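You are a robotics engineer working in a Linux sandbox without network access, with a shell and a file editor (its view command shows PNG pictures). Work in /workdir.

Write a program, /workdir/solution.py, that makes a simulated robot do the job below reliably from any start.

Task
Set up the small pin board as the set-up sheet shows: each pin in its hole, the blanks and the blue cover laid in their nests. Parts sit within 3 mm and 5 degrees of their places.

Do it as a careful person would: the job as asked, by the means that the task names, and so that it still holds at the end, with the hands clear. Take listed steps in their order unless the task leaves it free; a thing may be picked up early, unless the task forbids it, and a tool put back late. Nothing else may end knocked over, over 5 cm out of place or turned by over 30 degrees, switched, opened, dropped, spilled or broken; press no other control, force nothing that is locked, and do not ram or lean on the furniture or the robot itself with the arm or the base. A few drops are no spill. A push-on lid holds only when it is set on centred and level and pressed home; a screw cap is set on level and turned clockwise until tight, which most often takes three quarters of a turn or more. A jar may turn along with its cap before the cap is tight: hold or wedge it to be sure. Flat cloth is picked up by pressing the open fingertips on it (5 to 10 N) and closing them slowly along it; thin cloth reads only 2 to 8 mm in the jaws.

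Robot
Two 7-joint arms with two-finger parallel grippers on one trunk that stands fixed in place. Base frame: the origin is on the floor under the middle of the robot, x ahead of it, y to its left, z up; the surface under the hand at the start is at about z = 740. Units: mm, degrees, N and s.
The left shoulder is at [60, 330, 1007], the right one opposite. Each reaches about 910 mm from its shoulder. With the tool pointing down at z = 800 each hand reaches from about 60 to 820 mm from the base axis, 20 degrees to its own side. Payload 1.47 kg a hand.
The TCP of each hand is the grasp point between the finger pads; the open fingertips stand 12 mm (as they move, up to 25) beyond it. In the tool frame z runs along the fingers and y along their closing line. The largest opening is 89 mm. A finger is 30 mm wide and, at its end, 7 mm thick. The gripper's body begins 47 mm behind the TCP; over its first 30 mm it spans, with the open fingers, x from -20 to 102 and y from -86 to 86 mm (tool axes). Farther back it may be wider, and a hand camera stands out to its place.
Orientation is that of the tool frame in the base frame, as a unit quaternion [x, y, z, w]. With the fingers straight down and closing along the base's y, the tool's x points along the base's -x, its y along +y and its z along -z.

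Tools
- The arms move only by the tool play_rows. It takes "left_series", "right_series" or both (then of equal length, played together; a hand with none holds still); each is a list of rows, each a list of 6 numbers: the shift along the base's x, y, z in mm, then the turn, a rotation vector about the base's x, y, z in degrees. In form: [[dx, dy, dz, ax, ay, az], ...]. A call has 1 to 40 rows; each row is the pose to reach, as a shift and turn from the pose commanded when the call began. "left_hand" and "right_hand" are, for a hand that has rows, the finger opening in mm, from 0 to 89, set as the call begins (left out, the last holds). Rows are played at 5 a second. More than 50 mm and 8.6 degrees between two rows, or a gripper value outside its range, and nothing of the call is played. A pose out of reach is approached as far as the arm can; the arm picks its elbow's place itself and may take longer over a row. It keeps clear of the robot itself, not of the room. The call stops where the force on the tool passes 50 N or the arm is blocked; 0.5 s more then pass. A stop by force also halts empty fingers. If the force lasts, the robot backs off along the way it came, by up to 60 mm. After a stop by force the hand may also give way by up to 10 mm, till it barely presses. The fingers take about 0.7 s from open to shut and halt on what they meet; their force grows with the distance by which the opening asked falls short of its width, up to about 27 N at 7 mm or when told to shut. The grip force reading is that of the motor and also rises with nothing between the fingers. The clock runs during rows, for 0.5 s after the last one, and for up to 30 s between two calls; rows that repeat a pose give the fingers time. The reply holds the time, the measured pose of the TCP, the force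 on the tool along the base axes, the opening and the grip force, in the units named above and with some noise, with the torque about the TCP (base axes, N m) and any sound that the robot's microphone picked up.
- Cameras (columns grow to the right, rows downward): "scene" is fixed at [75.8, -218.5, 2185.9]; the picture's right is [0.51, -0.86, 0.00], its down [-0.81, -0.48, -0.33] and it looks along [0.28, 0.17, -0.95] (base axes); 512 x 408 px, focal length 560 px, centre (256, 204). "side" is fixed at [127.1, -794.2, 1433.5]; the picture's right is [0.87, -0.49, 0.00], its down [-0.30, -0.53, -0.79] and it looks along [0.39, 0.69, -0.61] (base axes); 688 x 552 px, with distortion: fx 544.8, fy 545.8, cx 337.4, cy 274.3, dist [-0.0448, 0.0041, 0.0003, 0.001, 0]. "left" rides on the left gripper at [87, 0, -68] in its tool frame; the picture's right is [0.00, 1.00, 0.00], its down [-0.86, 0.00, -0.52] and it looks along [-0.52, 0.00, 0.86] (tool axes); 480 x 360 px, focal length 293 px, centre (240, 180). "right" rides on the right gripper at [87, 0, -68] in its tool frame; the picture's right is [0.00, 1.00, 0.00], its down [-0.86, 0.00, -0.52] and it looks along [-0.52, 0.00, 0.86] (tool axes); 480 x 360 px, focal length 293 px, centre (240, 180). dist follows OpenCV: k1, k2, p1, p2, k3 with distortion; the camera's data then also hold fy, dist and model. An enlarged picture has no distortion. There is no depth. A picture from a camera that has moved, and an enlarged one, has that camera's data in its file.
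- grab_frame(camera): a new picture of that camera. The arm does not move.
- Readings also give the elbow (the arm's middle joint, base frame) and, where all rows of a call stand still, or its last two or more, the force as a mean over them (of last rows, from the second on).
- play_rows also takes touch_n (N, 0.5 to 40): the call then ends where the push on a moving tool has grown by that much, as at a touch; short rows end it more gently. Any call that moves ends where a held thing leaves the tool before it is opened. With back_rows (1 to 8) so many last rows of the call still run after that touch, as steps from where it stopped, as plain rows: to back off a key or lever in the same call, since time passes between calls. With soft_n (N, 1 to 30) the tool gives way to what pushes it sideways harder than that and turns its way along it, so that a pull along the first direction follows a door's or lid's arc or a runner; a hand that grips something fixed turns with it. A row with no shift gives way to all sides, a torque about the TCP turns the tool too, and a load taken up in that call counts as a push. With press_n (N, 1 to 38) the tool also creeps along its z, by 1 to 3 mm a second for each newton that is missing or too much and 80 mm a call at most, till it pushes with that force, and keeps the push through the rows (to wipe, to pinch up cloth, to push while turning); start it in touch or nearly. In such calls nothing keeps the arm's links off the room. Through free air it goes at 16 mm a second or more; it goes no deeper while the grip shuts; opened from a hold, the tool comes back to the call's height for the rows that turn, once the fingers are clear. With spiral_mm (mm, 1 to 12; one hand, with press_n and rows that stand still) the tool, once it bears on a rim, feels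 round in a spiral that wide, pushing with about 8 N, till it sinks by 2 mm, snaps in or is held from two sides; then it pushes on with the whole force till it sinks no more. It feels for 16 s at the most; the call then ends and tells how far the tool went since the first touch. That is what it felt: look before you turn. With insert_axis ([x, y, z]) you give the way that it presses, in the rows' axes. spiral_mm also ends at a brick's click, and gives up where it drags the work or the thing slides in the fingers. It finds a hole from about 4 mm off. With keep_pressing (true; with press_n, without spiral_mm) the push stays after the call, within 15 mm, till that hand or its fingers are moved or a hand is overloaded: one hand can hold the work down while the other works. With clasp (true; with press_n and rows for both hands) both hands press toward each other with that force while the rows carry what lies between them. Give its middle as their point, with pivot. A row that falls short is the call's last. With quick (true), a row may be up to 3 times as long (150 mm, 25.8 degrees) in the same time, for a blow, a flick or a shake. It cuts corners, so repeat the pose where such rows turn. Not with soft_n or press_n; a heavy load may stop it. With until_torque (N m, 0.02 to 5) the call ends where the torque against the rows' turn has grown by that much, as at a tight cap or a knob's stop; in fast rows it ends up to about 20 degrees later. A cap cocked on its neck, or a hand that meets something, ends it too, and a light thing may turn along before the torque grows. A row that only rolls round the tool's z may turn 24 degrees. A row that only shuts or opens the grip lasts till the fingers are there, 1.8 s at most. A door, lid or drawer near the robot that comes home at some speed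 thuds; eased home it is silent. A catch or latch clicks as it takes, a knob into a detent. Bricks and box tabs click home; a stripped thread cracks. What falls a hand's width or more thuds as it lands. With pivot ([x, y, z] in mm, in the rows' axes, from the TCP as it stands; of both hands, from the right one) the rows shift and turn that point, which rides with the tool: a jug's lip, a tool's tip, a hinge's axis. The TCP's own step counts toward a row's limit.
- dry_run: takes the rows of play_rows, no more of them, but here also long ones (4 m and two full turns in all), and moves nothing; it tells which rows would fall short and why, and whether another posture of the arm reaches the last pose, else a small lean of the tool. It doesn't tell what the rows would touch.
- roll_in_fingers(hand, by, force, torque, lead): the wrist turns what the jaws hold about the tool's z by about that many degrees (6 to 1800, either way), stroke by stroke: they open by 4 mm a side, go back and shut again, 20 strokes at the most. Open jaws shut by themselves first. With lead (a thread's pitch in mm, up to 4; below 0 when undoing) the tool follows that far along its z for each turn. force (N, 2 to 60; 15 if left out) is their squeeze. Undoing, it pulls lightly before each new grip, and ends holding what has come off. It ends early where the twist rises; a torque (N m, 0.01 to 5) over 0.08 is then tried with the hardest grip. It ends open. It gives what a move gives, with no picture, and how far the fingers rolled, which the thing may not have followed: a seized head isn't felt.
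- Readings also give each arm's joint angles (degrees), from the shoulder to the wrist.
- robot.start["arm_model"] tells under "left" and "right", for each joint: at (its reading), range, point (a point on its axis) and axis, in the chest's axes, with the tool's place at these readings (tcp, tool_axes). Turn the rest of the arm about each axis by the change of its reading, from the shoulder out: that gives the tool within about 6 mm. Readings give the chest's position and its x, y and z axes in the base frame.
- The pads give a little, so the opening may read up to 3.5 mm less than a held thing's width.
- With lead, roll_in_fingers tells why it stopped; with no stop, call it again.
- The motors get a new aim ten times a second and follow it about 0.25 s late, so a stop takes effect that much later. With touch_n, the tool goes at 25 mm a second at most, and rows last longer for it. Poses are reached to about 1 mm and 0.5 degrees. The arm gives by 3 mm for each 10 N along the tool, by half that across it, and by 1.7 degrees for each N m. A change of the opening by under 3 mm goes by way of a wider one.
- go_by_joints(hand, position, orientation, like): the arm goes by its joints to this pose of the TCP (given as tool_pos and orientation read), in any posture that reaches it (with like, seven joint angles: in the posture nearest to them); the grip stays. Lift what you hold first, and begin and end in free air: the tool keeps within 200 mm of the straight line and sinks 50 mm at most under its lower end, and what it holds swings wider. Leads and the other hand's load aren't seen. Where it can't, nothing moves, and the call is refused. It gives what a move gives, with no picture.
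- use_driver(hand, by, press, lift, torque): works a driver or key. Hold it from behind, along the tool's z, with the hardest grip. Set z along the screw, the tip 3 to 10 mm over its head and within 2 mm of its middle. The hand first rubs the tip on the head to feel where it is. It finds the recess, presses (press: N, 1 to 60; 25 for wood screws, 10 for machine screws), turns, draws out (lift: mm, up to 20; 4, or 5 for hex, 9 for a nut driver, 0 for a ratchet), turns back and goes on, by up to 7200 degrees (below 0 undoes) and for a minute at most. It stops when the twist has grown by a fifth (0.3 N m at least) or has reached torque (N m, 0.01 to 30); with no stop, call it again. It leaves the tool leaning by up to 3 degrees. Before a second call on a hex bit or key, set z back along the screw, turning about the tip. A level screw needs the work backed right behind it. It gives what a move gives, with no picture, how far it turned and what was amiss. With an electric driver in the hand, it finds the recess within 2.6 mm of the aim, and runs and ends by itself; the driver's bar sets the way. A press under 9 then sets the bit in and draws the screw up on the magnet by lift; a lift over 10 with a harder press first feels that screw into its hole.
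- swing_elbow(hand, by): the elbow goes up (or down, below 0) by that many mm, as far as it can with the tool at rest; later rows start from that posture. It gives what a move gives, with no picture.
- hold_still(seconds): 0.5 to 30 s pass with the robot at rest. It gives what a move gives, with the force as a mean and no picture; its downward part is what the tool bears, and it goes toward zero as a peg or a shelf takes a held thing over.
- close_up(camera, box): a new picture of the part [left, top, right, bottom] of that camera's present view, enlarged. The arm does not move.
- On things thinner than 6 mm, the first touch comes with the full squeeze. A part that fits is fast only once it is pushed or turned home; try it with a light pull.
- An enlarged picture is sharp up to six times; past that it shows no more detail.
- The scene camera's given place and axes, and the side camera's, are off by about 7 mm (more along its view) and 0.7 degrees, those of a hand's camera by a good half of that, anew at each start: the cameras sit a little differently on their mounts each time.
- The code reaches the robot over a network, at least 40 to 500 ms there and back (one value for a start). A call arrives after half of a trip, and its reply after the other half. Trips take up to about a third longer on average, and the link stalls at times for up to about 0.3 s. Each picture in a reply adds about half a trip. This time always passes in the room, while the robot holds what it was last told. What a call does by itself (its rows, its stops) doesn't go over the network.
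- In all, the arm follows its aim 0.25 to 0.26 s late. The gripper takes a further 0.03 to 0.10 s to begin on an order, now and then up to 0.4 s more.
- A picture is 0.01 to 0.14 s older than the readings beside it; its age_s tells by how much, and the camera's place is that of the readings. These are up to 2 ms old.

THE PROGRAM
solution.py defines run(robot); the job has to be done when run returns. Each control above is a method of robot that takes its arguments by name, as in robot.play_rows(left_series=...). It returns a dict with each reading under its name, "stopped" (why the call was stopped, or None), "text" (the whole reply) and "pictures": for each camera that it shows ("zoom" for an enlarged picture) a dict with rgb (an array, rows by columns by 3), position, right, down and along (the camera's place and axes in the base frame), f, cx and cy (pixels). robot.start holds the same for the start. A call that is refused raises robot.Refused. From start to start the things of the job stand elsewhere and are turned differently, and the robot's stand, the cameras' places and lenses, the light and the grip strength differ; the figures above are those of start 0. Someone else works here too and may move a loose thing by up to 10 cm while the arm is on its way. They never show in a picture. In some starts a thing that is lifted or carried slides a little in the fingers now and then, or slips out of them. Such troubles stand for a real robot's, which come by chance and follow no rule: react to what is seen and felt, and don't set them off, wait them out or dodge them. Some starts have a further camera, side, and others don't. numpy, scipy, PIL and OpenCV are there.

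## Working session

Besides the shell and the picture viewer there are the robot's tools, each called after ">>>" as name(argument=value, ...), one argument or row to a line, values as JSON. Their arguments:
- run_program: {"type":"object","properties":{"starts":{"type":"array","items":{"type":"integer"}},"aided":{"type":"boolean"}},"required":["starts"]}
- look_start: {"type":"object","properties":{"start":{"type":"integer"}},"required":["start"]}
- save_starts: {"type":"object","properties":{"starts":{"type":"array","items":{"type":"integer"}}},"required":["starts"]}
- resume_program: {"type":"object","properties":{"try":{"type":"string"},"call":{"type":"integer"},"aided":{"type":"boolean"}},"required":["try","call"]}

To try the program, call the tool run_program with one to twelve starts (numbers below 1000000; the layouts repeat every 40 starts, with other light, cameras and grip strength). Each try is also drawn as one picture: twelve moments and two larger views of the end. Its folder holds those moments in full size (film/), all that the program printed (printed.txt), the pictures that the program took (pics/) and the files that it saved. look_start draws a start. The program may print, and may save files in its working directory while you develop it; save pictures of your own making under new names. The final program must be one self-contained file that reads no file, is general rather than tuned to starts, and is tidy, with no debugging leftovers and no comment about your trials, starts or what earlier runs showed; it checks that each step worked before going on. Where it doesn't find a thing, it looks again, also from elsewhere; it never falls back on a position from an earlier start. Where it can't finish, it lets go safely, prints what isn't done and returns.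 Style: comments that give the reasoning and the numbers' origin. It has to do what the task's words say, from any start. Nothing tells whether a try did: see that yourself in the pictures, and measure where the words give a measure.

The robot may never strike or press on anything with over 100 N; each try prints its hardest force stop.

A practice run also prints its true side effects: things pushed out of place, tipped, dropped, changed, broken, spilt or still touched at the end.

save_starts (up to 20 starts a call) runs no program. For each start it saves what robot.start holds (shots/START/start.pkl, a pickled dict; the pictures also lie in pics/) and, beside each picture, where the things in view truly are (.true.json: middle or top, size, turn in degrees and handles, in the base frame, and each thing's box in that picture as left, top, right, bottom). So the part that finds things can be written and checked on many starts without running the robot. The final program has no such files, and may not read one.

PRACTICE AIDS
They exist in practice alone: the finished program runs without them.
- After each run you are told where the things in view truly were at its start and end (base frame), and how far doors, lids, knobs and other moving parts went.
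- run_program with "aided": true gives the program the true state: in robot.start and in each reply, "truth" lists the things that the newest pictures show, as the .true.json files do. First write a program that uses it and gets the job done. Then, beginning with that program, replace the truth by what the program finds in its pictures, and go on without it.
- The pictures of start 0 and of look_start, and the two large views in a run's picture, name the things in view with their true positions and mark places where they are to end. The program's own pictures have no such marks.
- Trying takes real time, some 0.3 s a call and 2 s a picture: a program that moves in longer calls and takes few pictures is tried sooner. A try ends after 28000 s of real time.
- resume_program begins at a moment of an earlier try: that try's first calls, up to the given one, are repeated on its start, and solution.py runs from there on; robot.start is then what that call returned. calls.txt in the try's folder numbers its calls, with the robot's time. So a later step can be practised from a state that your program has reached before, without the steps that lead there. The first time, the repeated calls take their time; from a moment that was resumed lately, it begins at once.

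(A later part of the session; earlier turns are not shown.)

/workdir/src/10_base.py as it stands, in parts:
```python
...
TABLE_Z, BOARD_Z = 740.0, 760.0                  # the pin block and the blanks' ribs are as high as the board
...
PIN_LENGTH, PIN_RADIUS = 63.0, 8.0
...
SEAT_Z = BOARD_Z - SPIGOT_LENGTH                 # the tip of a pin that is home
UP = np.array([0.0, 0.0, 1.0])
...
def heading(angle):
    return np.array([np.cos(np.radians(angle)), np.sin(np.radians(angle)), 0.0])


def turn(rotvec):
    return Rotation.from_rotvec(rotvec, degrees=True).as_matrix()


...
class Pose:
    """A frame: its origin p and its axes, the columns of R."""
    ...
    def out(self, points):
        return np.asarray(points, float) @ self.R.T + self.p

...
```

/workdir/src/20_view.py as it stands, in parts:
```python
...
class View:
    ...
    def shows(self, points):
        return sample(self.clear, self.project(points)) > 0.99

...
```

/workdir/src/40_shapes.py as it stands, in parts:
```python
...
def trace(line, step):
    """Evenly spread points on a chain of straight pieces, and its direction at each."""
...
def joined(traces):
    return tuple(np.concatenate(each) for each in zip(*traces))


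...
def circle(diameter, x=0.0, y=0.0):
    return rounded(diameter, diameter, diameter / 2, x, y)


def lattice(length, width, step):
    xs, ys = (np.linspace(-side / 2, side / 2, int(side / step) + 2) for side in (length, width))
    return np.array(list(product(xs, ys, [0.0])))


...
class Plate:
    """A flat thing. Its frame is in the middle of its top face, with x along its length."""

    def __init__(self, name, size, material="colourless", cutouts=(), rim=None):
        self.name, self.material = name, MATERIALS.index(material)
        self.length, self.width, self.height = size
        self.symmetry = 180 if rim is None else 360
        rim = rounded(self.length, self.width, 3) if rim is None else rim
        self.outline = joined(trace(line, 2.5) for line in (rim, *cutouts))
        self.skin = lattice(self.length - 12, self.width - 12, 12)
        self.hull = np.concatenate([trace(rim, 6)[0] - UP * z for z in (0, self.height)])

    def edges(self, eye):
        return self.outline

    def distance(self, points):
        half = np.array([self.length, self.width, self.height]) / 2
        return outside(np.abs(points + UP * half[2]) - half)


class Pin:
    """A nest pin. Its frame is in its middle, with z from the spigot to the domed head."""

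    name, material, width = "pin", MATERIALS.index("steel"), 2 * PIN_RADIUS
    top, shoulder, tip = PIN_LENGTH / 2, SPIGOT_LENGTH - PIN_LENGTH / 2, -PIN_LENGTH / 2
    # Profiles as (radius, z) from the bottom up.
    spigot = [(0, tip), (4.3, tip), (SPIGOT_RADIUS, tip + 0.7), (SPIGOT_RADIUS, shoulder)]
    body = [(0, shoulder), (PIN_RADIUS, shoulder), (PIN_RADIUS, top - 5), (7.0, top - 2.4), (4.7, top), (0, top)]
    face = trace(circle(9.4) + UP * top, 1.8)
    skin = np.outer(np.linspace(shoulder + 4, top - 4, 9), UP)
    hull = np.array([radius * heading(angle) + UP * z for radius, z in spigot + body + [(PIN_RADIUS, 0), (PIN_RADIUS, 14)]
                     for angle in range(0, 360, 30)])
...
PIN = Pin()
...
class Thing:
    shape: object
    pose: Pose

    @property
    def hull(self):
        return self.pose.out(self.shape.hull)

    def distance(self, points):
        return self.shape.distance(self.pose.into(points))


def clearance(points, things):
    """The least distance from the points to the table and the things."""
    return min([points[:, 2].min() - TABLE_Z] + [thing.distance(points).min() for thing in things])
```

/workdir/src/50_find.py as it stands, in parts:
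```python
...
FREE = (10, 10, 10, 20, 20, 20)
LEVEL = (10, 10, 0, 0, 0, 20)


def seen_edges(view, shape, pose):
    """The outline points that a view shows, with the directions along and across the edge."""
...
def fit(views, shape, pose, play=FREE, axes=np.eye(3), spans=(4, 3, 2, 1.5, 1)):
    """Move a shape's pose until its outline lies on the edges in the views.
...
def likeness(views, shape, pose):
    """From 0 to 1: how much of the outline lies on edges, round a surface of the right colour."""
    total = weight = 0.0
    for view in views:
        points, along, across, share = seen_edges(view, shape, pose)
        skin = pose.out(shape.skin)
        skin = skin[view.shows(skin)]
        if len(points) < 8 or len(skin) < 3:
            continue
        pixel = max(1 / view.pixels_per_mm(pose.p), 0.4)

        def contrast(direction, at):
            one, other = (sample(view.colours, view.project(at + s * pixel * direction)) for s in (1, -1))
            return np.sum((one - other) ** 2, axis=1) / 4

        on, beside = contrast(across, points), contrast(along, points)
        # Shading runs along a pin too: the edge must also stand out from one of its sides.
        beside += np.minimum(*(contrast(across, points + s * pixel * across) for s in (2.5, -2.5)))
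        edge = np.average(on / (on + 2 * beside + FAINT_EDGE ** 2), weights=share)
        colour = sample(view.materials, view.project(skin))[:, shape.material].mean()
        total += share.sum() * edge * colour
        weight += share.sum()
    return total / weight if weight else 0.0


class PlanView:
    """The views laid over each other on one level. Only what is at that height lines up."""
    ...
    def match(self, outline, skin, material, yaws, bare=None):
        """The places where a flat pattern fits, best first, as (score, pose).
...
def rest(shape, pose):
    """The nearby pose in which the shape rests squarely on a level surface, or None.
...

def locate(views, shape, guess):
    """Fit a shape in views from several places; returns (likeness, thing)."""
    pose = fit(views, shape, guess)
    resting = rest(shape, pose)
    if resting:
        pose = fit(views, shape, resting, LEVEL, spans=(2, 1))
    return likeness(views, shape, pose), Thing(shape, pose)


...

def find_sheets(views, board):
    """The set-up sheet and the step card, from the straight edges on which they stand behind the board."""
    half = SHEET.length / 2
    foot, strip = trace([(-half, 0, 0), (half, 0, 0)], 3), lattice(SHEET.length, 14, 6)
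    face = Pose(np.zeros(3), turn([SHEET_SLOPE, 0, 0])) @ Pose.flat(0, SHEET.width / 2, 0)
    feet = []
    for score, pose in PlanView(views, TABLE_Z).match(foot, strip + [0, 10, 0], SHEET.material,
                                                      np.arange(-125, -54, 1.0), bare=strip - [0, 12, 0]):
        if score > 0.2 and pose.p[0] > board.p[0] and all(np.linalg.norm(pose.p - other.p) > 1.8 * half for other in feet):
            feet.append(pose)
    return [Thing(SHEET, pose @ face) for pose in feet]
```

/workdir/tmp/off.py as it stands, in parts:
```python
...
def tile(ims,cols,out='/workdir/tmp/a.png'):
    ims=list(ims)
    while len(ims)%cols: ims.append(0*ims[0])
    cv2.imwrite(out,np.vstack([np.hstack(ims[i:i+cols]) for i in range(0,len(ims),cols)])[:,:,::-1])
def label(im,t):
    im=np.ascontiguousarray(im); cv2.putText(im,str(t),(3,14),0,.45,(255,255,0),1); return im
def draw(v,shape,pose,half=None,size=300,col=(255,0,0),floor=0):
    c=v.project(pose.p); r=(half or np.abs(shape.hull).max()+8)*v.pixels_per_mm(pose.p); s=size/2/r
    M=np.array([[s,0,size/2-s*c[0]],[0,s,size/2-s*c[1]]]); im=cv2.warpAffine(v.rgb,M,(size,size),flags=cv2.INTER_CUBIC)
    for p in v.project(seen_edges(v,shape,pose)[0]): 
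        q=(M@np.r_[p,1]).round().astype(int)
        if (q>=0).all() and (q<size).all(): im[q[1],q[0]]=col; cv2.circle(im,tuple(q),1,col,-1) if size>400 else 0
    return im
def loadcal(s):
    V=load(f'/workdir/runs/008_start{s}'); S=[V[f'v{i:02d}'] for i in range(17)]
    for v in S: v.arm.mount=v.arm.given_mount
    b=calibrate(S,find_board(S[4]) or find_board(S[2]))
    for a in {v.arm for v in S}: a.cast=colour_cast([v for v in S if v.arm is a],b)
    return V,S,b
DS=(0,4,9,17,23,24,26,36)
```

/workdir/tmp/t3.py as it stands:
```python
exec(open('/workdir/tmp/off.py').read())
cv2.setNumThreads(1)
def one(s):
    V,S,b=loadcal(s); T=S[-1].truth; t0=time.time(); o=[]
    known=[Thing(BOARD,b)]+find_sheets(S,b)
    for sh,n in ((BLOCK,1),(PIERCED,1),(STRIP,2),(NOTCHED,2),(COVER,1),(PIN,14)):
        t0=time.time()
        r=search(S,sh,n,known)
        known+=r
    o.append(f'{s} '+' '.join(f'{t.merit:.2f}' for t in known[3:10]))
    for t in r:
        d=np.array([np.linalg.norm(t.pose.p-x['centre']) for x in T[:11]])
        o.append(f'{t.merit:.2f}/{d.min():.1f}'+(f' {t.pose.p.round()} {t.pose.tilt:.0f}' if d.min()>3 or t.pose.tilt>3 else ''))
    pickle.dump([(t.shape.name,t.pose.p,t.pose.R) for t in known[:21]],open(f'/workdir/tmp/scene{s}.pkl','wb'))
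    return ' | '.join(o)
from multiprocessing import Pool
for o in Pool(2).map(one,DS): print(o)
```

View /workdir/tmp/a.png

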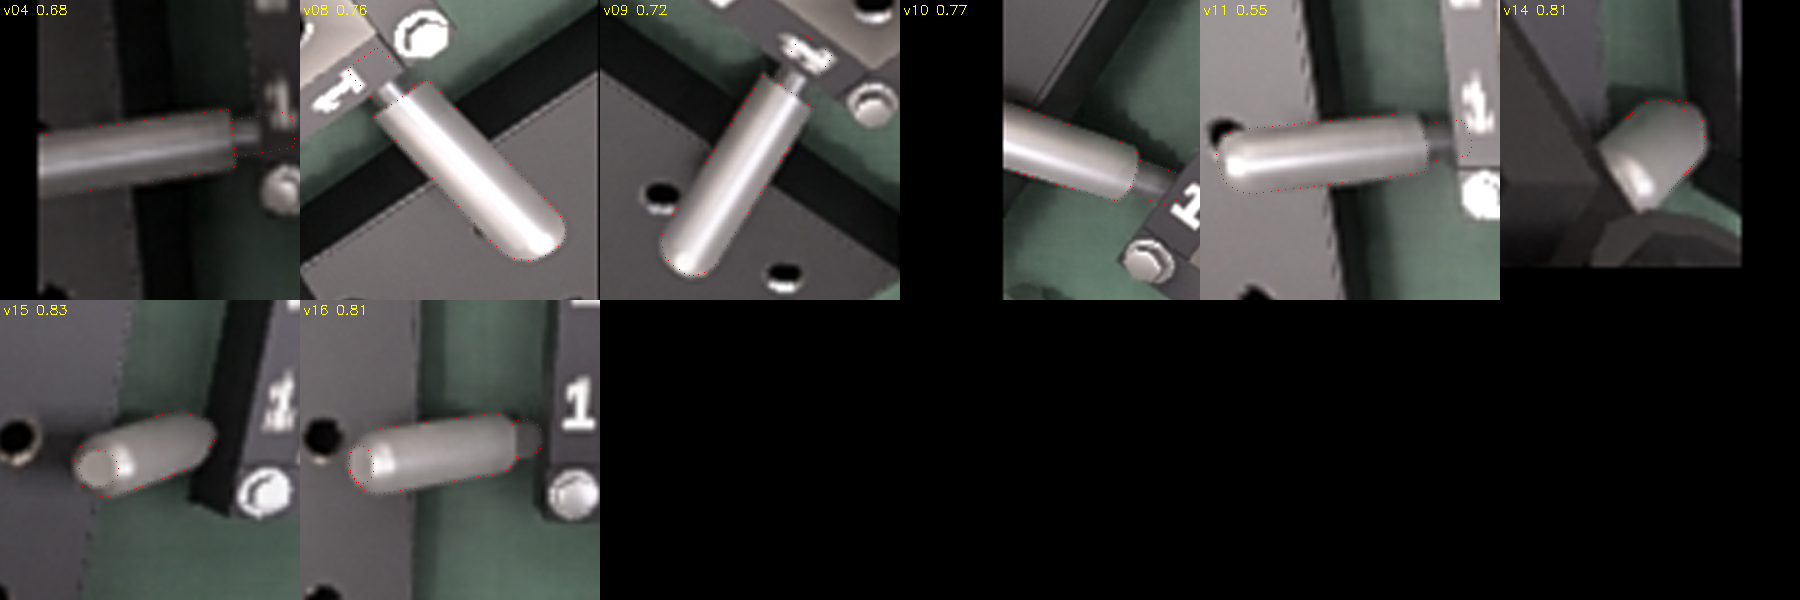

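```bash
cd /workdir && python3 - <<'E'
s=open('/workdir/src/50_find.py').read()
a=s.index("def locate("); b=s.index("def find_sheets")
s=s[:a]+'''def locate(views, shape, *guesses):
    """Fit a shape in views from several places, starting from each guess; returns the best fit."""
    def fitted(guess):
        pose = fit(views, shape, guess)
        resting = rest(shape, pose)
        if resting:
            pose = fit(views, shape, resting, LEVEL, spans=(2, 1))
        return Thing(shape, pose, likeness(views, shape, pose))

    views = [view for view in views if view.shows(guesses[0].out(shape.skin)).any()]
    return max(map(fitted, guesses), key=lambda thing: thing.merit)


def relocate(views, thing):
    """A tilted thing is blurred in plan view, so its first fit may be a false one: hop out of it."""
    for _ in range(4):
        p, R = thing.pose.p, thing.pose.R
        ways = np.r_[R.T, -R.T]
        hop = locate(views, thing.shape, *[Pose(p + 9 * way, R) for way in ways],
                     *[Pose(p, turn(14 * way) @ R) for way in ways[[0, 1, 3, 4]]])
        if hop.merit < thing.merit + 0.02:
            break
        thing = hop
    return thing


def patterns(shape):
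    """The ways a shape can lie, likeliest first, as (height, outline, skin, yaws, poses in the pattern)."""
    def tilted(*rotvecs):
        return [Pose(np.zeros(3), turn(sign * np.array(rotvec))) for rotvec in rotvecs for sign in (1, -1)]

    if shape is PIN:
        # Standing, a pin shows a ring where its dome begins; lying, its profile.
        ring = PIN_LENGTH - 5
        head = trace(circle(PIN.width), 1.5), lattice(8, 8, 3), [0], [Pose.flat(0, 0, PIN.top - ring)]
        profile = np.array([(z, r, 0) for r, z in PIN.spigot + PIN.body[1:]])
        side = joined(trace(profile * [1, s, 1], 1.5) for s in (1, -1)), lattice(40, 8, 3), range(0, 360, 10)
        return [(TABLE_Z + ring, *head), (SEAT_Z + ring, *head),
                (TABLE_Z + PIN_RADIUS, *side, tilted((0, 90, 0))),
                (BOARD_Z + PIN_RADIUS, *side, tilted((0, 90, 0), (0, 55, 0))),
                (BOARD_Z + ring, *head), (BOARD_Z - 2, *side, tilted((0, 65, 0), (0, 115, 0)))]
    flat = shape.outline, shape.skin, range(0, shape.symmetry, 4)
    surfaces = (TABLE_Z, BOARD_Z) if shape.height > 10 else (BOARD_Z, TABLE_Z)
    return ([(z + shape.height, *flat, [Pose.flat(0, 0, 0)]) for z in surfaces]
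            + [(z + shape.height + 11, *flat, tilted((20, 0, 0), (0, 12, 0))) for z in surfaces])


def plausible(thing, others):
    """A thing is not inside another, and a pin does not float."""
    core = thing.pose.out(thing.shape.skin[1:])
    if thing.shape is PIN:
        return clearance(core, others) > 5 and clearance(thing.hull, others) < 3
    return clearance(core, others) > 0.8


def search(views, shape, count, known):
    """Find up to count things of a shape, besides the known things."""
    found, sightings = [], []

    def accept(least_merit):
        for thing in sorted(sightings, key=lambda thing: -thing.merit):
            if thing.merit > least_merit and len(found) < count and plausible(thing, known + found):
                found.append(thing)

    for z, outline, skin, yaws, poses in patterns(shape):
        if len(found) == count:
            break
        places = ((score, place) for score, place in PlanView(views, z).match(outline, skin, shape.material, yaws)
                  if clearance(place.p[None], known + found) > (6.5 if shape is PIN else 1))
        for score, place in islice(places, count - len(found) + 6):
            thing = locate(views, shape, *[place @ pose for pose in poses])
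            if len(poses) > 2 and DOUBTFUL < thing.merit:
                thing = relocate(views, thing)
            thing.merit *= score ** 0.25
            sightings.append(thing)
        accept(SURE)
    accept(DOUBTFUL)
    return found


'''+s[b:]
s=s.replace("LEVEL = (10, 10, 0, 0, 0, 20)\n","""LEVEL = (10, 10, 0, 0, 0, 20)
# Likeness: chance edges give up to about 0.35, a thing in plain view 0.5 to 0.95.
DOUBTFUL, SURE = 0.35, 0.5
""")
open('/workdir/src/50_find.py','w').write(s)
s=open('/workdir/src/40_shapes.py').read()
s=s.replace("    pose: Pose\n","    pose: Pose\n    merit: float = 1.0      # how well it was seen\n")
open('/workdir/src/40_shapes.py','w').write(s)
E
sed -i 's/(PIN,14)/(PIN,13)/' tmp/t3.py; export OMP_NUM_THREADS=1 OPENBLAS_NUM_THREADS=1; time python3 tmp/t3.py
```

```text
0 0.57 0.83 0.88 0.88 0.90 0.90 0.68 | 0.70/0.6 | 0.70/0.9 | 0.70/1.0 | 0.68/0.7 | 0.67/0.7 | 0.66/0.6 | 0.61/0.9 | 0.60/0.6 | 0.57/0.5 | 0.62/0.7 [316. 397. 748.] 90 | 0.69/1.8 [394. 145. 768.] 84 | 0.48/204.2 [ 724. -190.  769.] 100 | 0.44/144.8 [ 736. -109.  759.] 84
4 0.66 0.88 0.91 0.91 0.91 0.86 0.66 | 0.61/0.6 | 0.60/0.8 | 0.60/0.5 | 0.59/0.6 | 0.59/0.6 | 0.58/0.7 | 0.56/0.9 | 0.55/0.7 | 0.54/0.6 | 0.51/0.7 | 0.55/369.0 [ 745. -346.  768.] 93 | 0.43/484.9 [ 748. -488.  758.] 81 | 0.42/0.6
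9 0.51 0.84 0.85 0.80 0.90 0.87 0.69 | 0.63/1.0 | 0.59/0.8 | 0.58/0.7 | 0.58/0.6 | 0.57/0.8 | 0.56/0.6 | 0.55/0.7 | 0.54/0.6 | 0.52/0.6 | 0.73/1.0 [432. 183. 748.] 90 | 0.60/2.1 [222. 265. 748.] 90 | 0.53/570.6 [ 689. -596.  748.] 90 | 0.47/489.3 [ 626. -545.  748.] 90
17 0.62 0.88 0.85 0.84 0.91 0.88 0.82 | 0.70/0.6 | 0.69/0.7 | 0.65/0.7 | 0.65/0.7 | 0.58/0.8 | 0.53/0.5 | 0.50/0.9 | 0.57/0.6 [418. 217. 763.] 50 | 0.49/385.9 [ 687. -170.  762.] 87 | 0.49/0.7 | 0.48/0.9 | 0.42/81.9 [647. 349. 753.] 88 | 0.39/94.2 [613. 323. 748.] 90
23 0.63 0.89 0.93 0.91 0.93 0.91 0.80 | 0.65/0.7 | 0.64/0.6 | 0.64/0.6 | 0.62/0.6 | 0.58/0.9 | 0.57/0.6 | 0.54/0.6 | 0.53/0.8 | 0.53/0.7 | 0.63/0.9 [528. 323. 748.] 90 | 0.54/256.5 [ 724. -138.  766.] 100 | 0.49/134.9 [683. 303. 751.] 90 | 0.47/0.6
24 0.59 0.88 0.88 0.86 0.90 0.89 0.74 | 0.65/0.5 | 0.64/0.5 | 0.61/0.6 | 0.58/1.0 | 0.56/0.6 | 0.54/0.9 | 0.53/0.5 | 0.71/0.8 [557.  42. 748.] 90 | 0.58/0.8 [515.  23. 748.] 90 | 0.67/0.3 [436.  22. 767.] 79 | 0.52/423.9 [ 745. -426.  756.] 88 | 0.46/0.7 | 0.43/111.5 [666. 134. 752.] 92
26 0.62 0.87 0.86 0.85 0.83 0.68 0.59 | 0.70/0.8 | 0.66/0.6 | 0.65/0.6 | 0.63/0.6 | 0.63/1.2 | 0.62/0.7 | 0.59/0.6 | 0.53/0.6 | 0.53/1.2 | 0.55/0.6 | 0.56/0.5 [403.  24. 748.] 90 | 0.52/350.4 [ 640. -409.  762.] 95
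36 0.68 0.90 0.84 0.82 0.88 0.84 0.71 | 0.69/0.5 | 0.69/0.7 | 0.68/0.5 | 0.67/1.0 | 0.66/0.7 | 0.58/0.6 | 0.57/0.8 | 0.56/0.8 | 0.58/0.6 | 0.64/0.8 [483. 245. 748.] 90 | 0.63/0.6 [417.  -1. 748.] 90 | 0.54/466.1 [ 821. -409.  763.] 104 | 0.47/148.0 [716. 162. 750.] 95
real	3m40.813s
user	6m57.520s
sys	0m0.875s
```

```bash
cd /workdir && python3 - <<'E'
s=open('/workdir/src/50_find.py').read()
s=s.replace('''        edge = np.average(on / (on + 2 * beside + FAINT_EDGE ** 2), weights=share)
''','''        sharp = on / (on + 2 * beside + FAINT_EDGE ** 2)
        # Any stripe has the two long sides, so the ends have to show as well.
        lengthwise = (along @ pose.R @ shape.long_axis) ** 2
        edge = np.sqrt(np.prod([np.average(sharp, weights=share * part + 1e-3)
                                for part in (lengthwise, 1 - lengthwise)]))
''')
open('/workdir/src/50_find.py','w').write(s)
s=open('/workdir/src/40_shapes.py').read()
s=s.replace('''with x along its length."""

''','''with x along its length."""

    long_axis = heading(0)

''').replace('name, material, width = "pin", MATERIALS.index("steel"), 2 * PIN_RADIUS','name, material, width, long_axis = "pin", MATERIALS.index("steel"), 2 * PIN_RADIUS, UP')
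open('/workdir/src/40_shapes.py','w').write(s)
E
cat > tmp/t2.py <<'E'
exec(open('/workdir/tmp/off.py').read())
ims=[]
FP={0:(724,-190,769),4:(745,-346,768),9:(689,-596,748),23:(724,-138,766),24:(745,-426,756),26:(640,-409,762),36:(821,-409,763),17:(687,-170,762)}
for s in DS:
    V,S,b=loadcal(s); T=S[-1].truth
    r=sorted([locate(S,PIN,Pose.flat(*t['centre'])) for t in T[:11] if t['tilt']<3],key=lambda t:t.merit)
    f=locate(S,PIN,*[Pose(np.array(FP[s],float),turn(UP*y)@turn([0,90,0])) for y in range(0,360,10)])
    print(s,np.array([t.merit for t in r]),round(f.merit,2))
    if s in (4,24,23):
        t=r[0]; ims+=([label(draw(v,PIN,t.pose,size=220),f'{s} {v.name} {likeness([v],PIN,t.pose):.2f}') for v in S if v.shows(t.pose.p)]+[np.zeros((220,220,3),np.uint8)]*8)[:8]
tile(ims,8)
E
python3 tmp/t2.py
```

```text
0 [0.68 0.68 0.68 0.74 0.75 0.76 0.77 0.77 0.78] 0.49
4 [0.46 0.55 0.58 0.6  0.62 0.62 0.63 0.63 0.64 0.64 0.66] 0.49
9 [0.59 0.62 0.63 0.64 0.65 0.65 0.66 0.69 0.71] 0.56
17 [0.44 0.54 0.54 0.55 0.58 0.63 0.7  0.72 0.77 0.77] 0.44
23 [0.51 0.58 0.59 0.63 0.63 0.68 0.69 0.69 0.71 0.71] 0.44
24 [0.53 0.57 0.59 0.61 0.62 0.65 0.69 0.7 ] 0.43
26 [0.58 0.6  0.63 0.63 0.66 0.69 0.69 0.71 0.72 0.76] 0.55
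36 [0.62 0.64 0.64 0.64 0.71 0.72 0.74 0.74 0.75] 0.42
```

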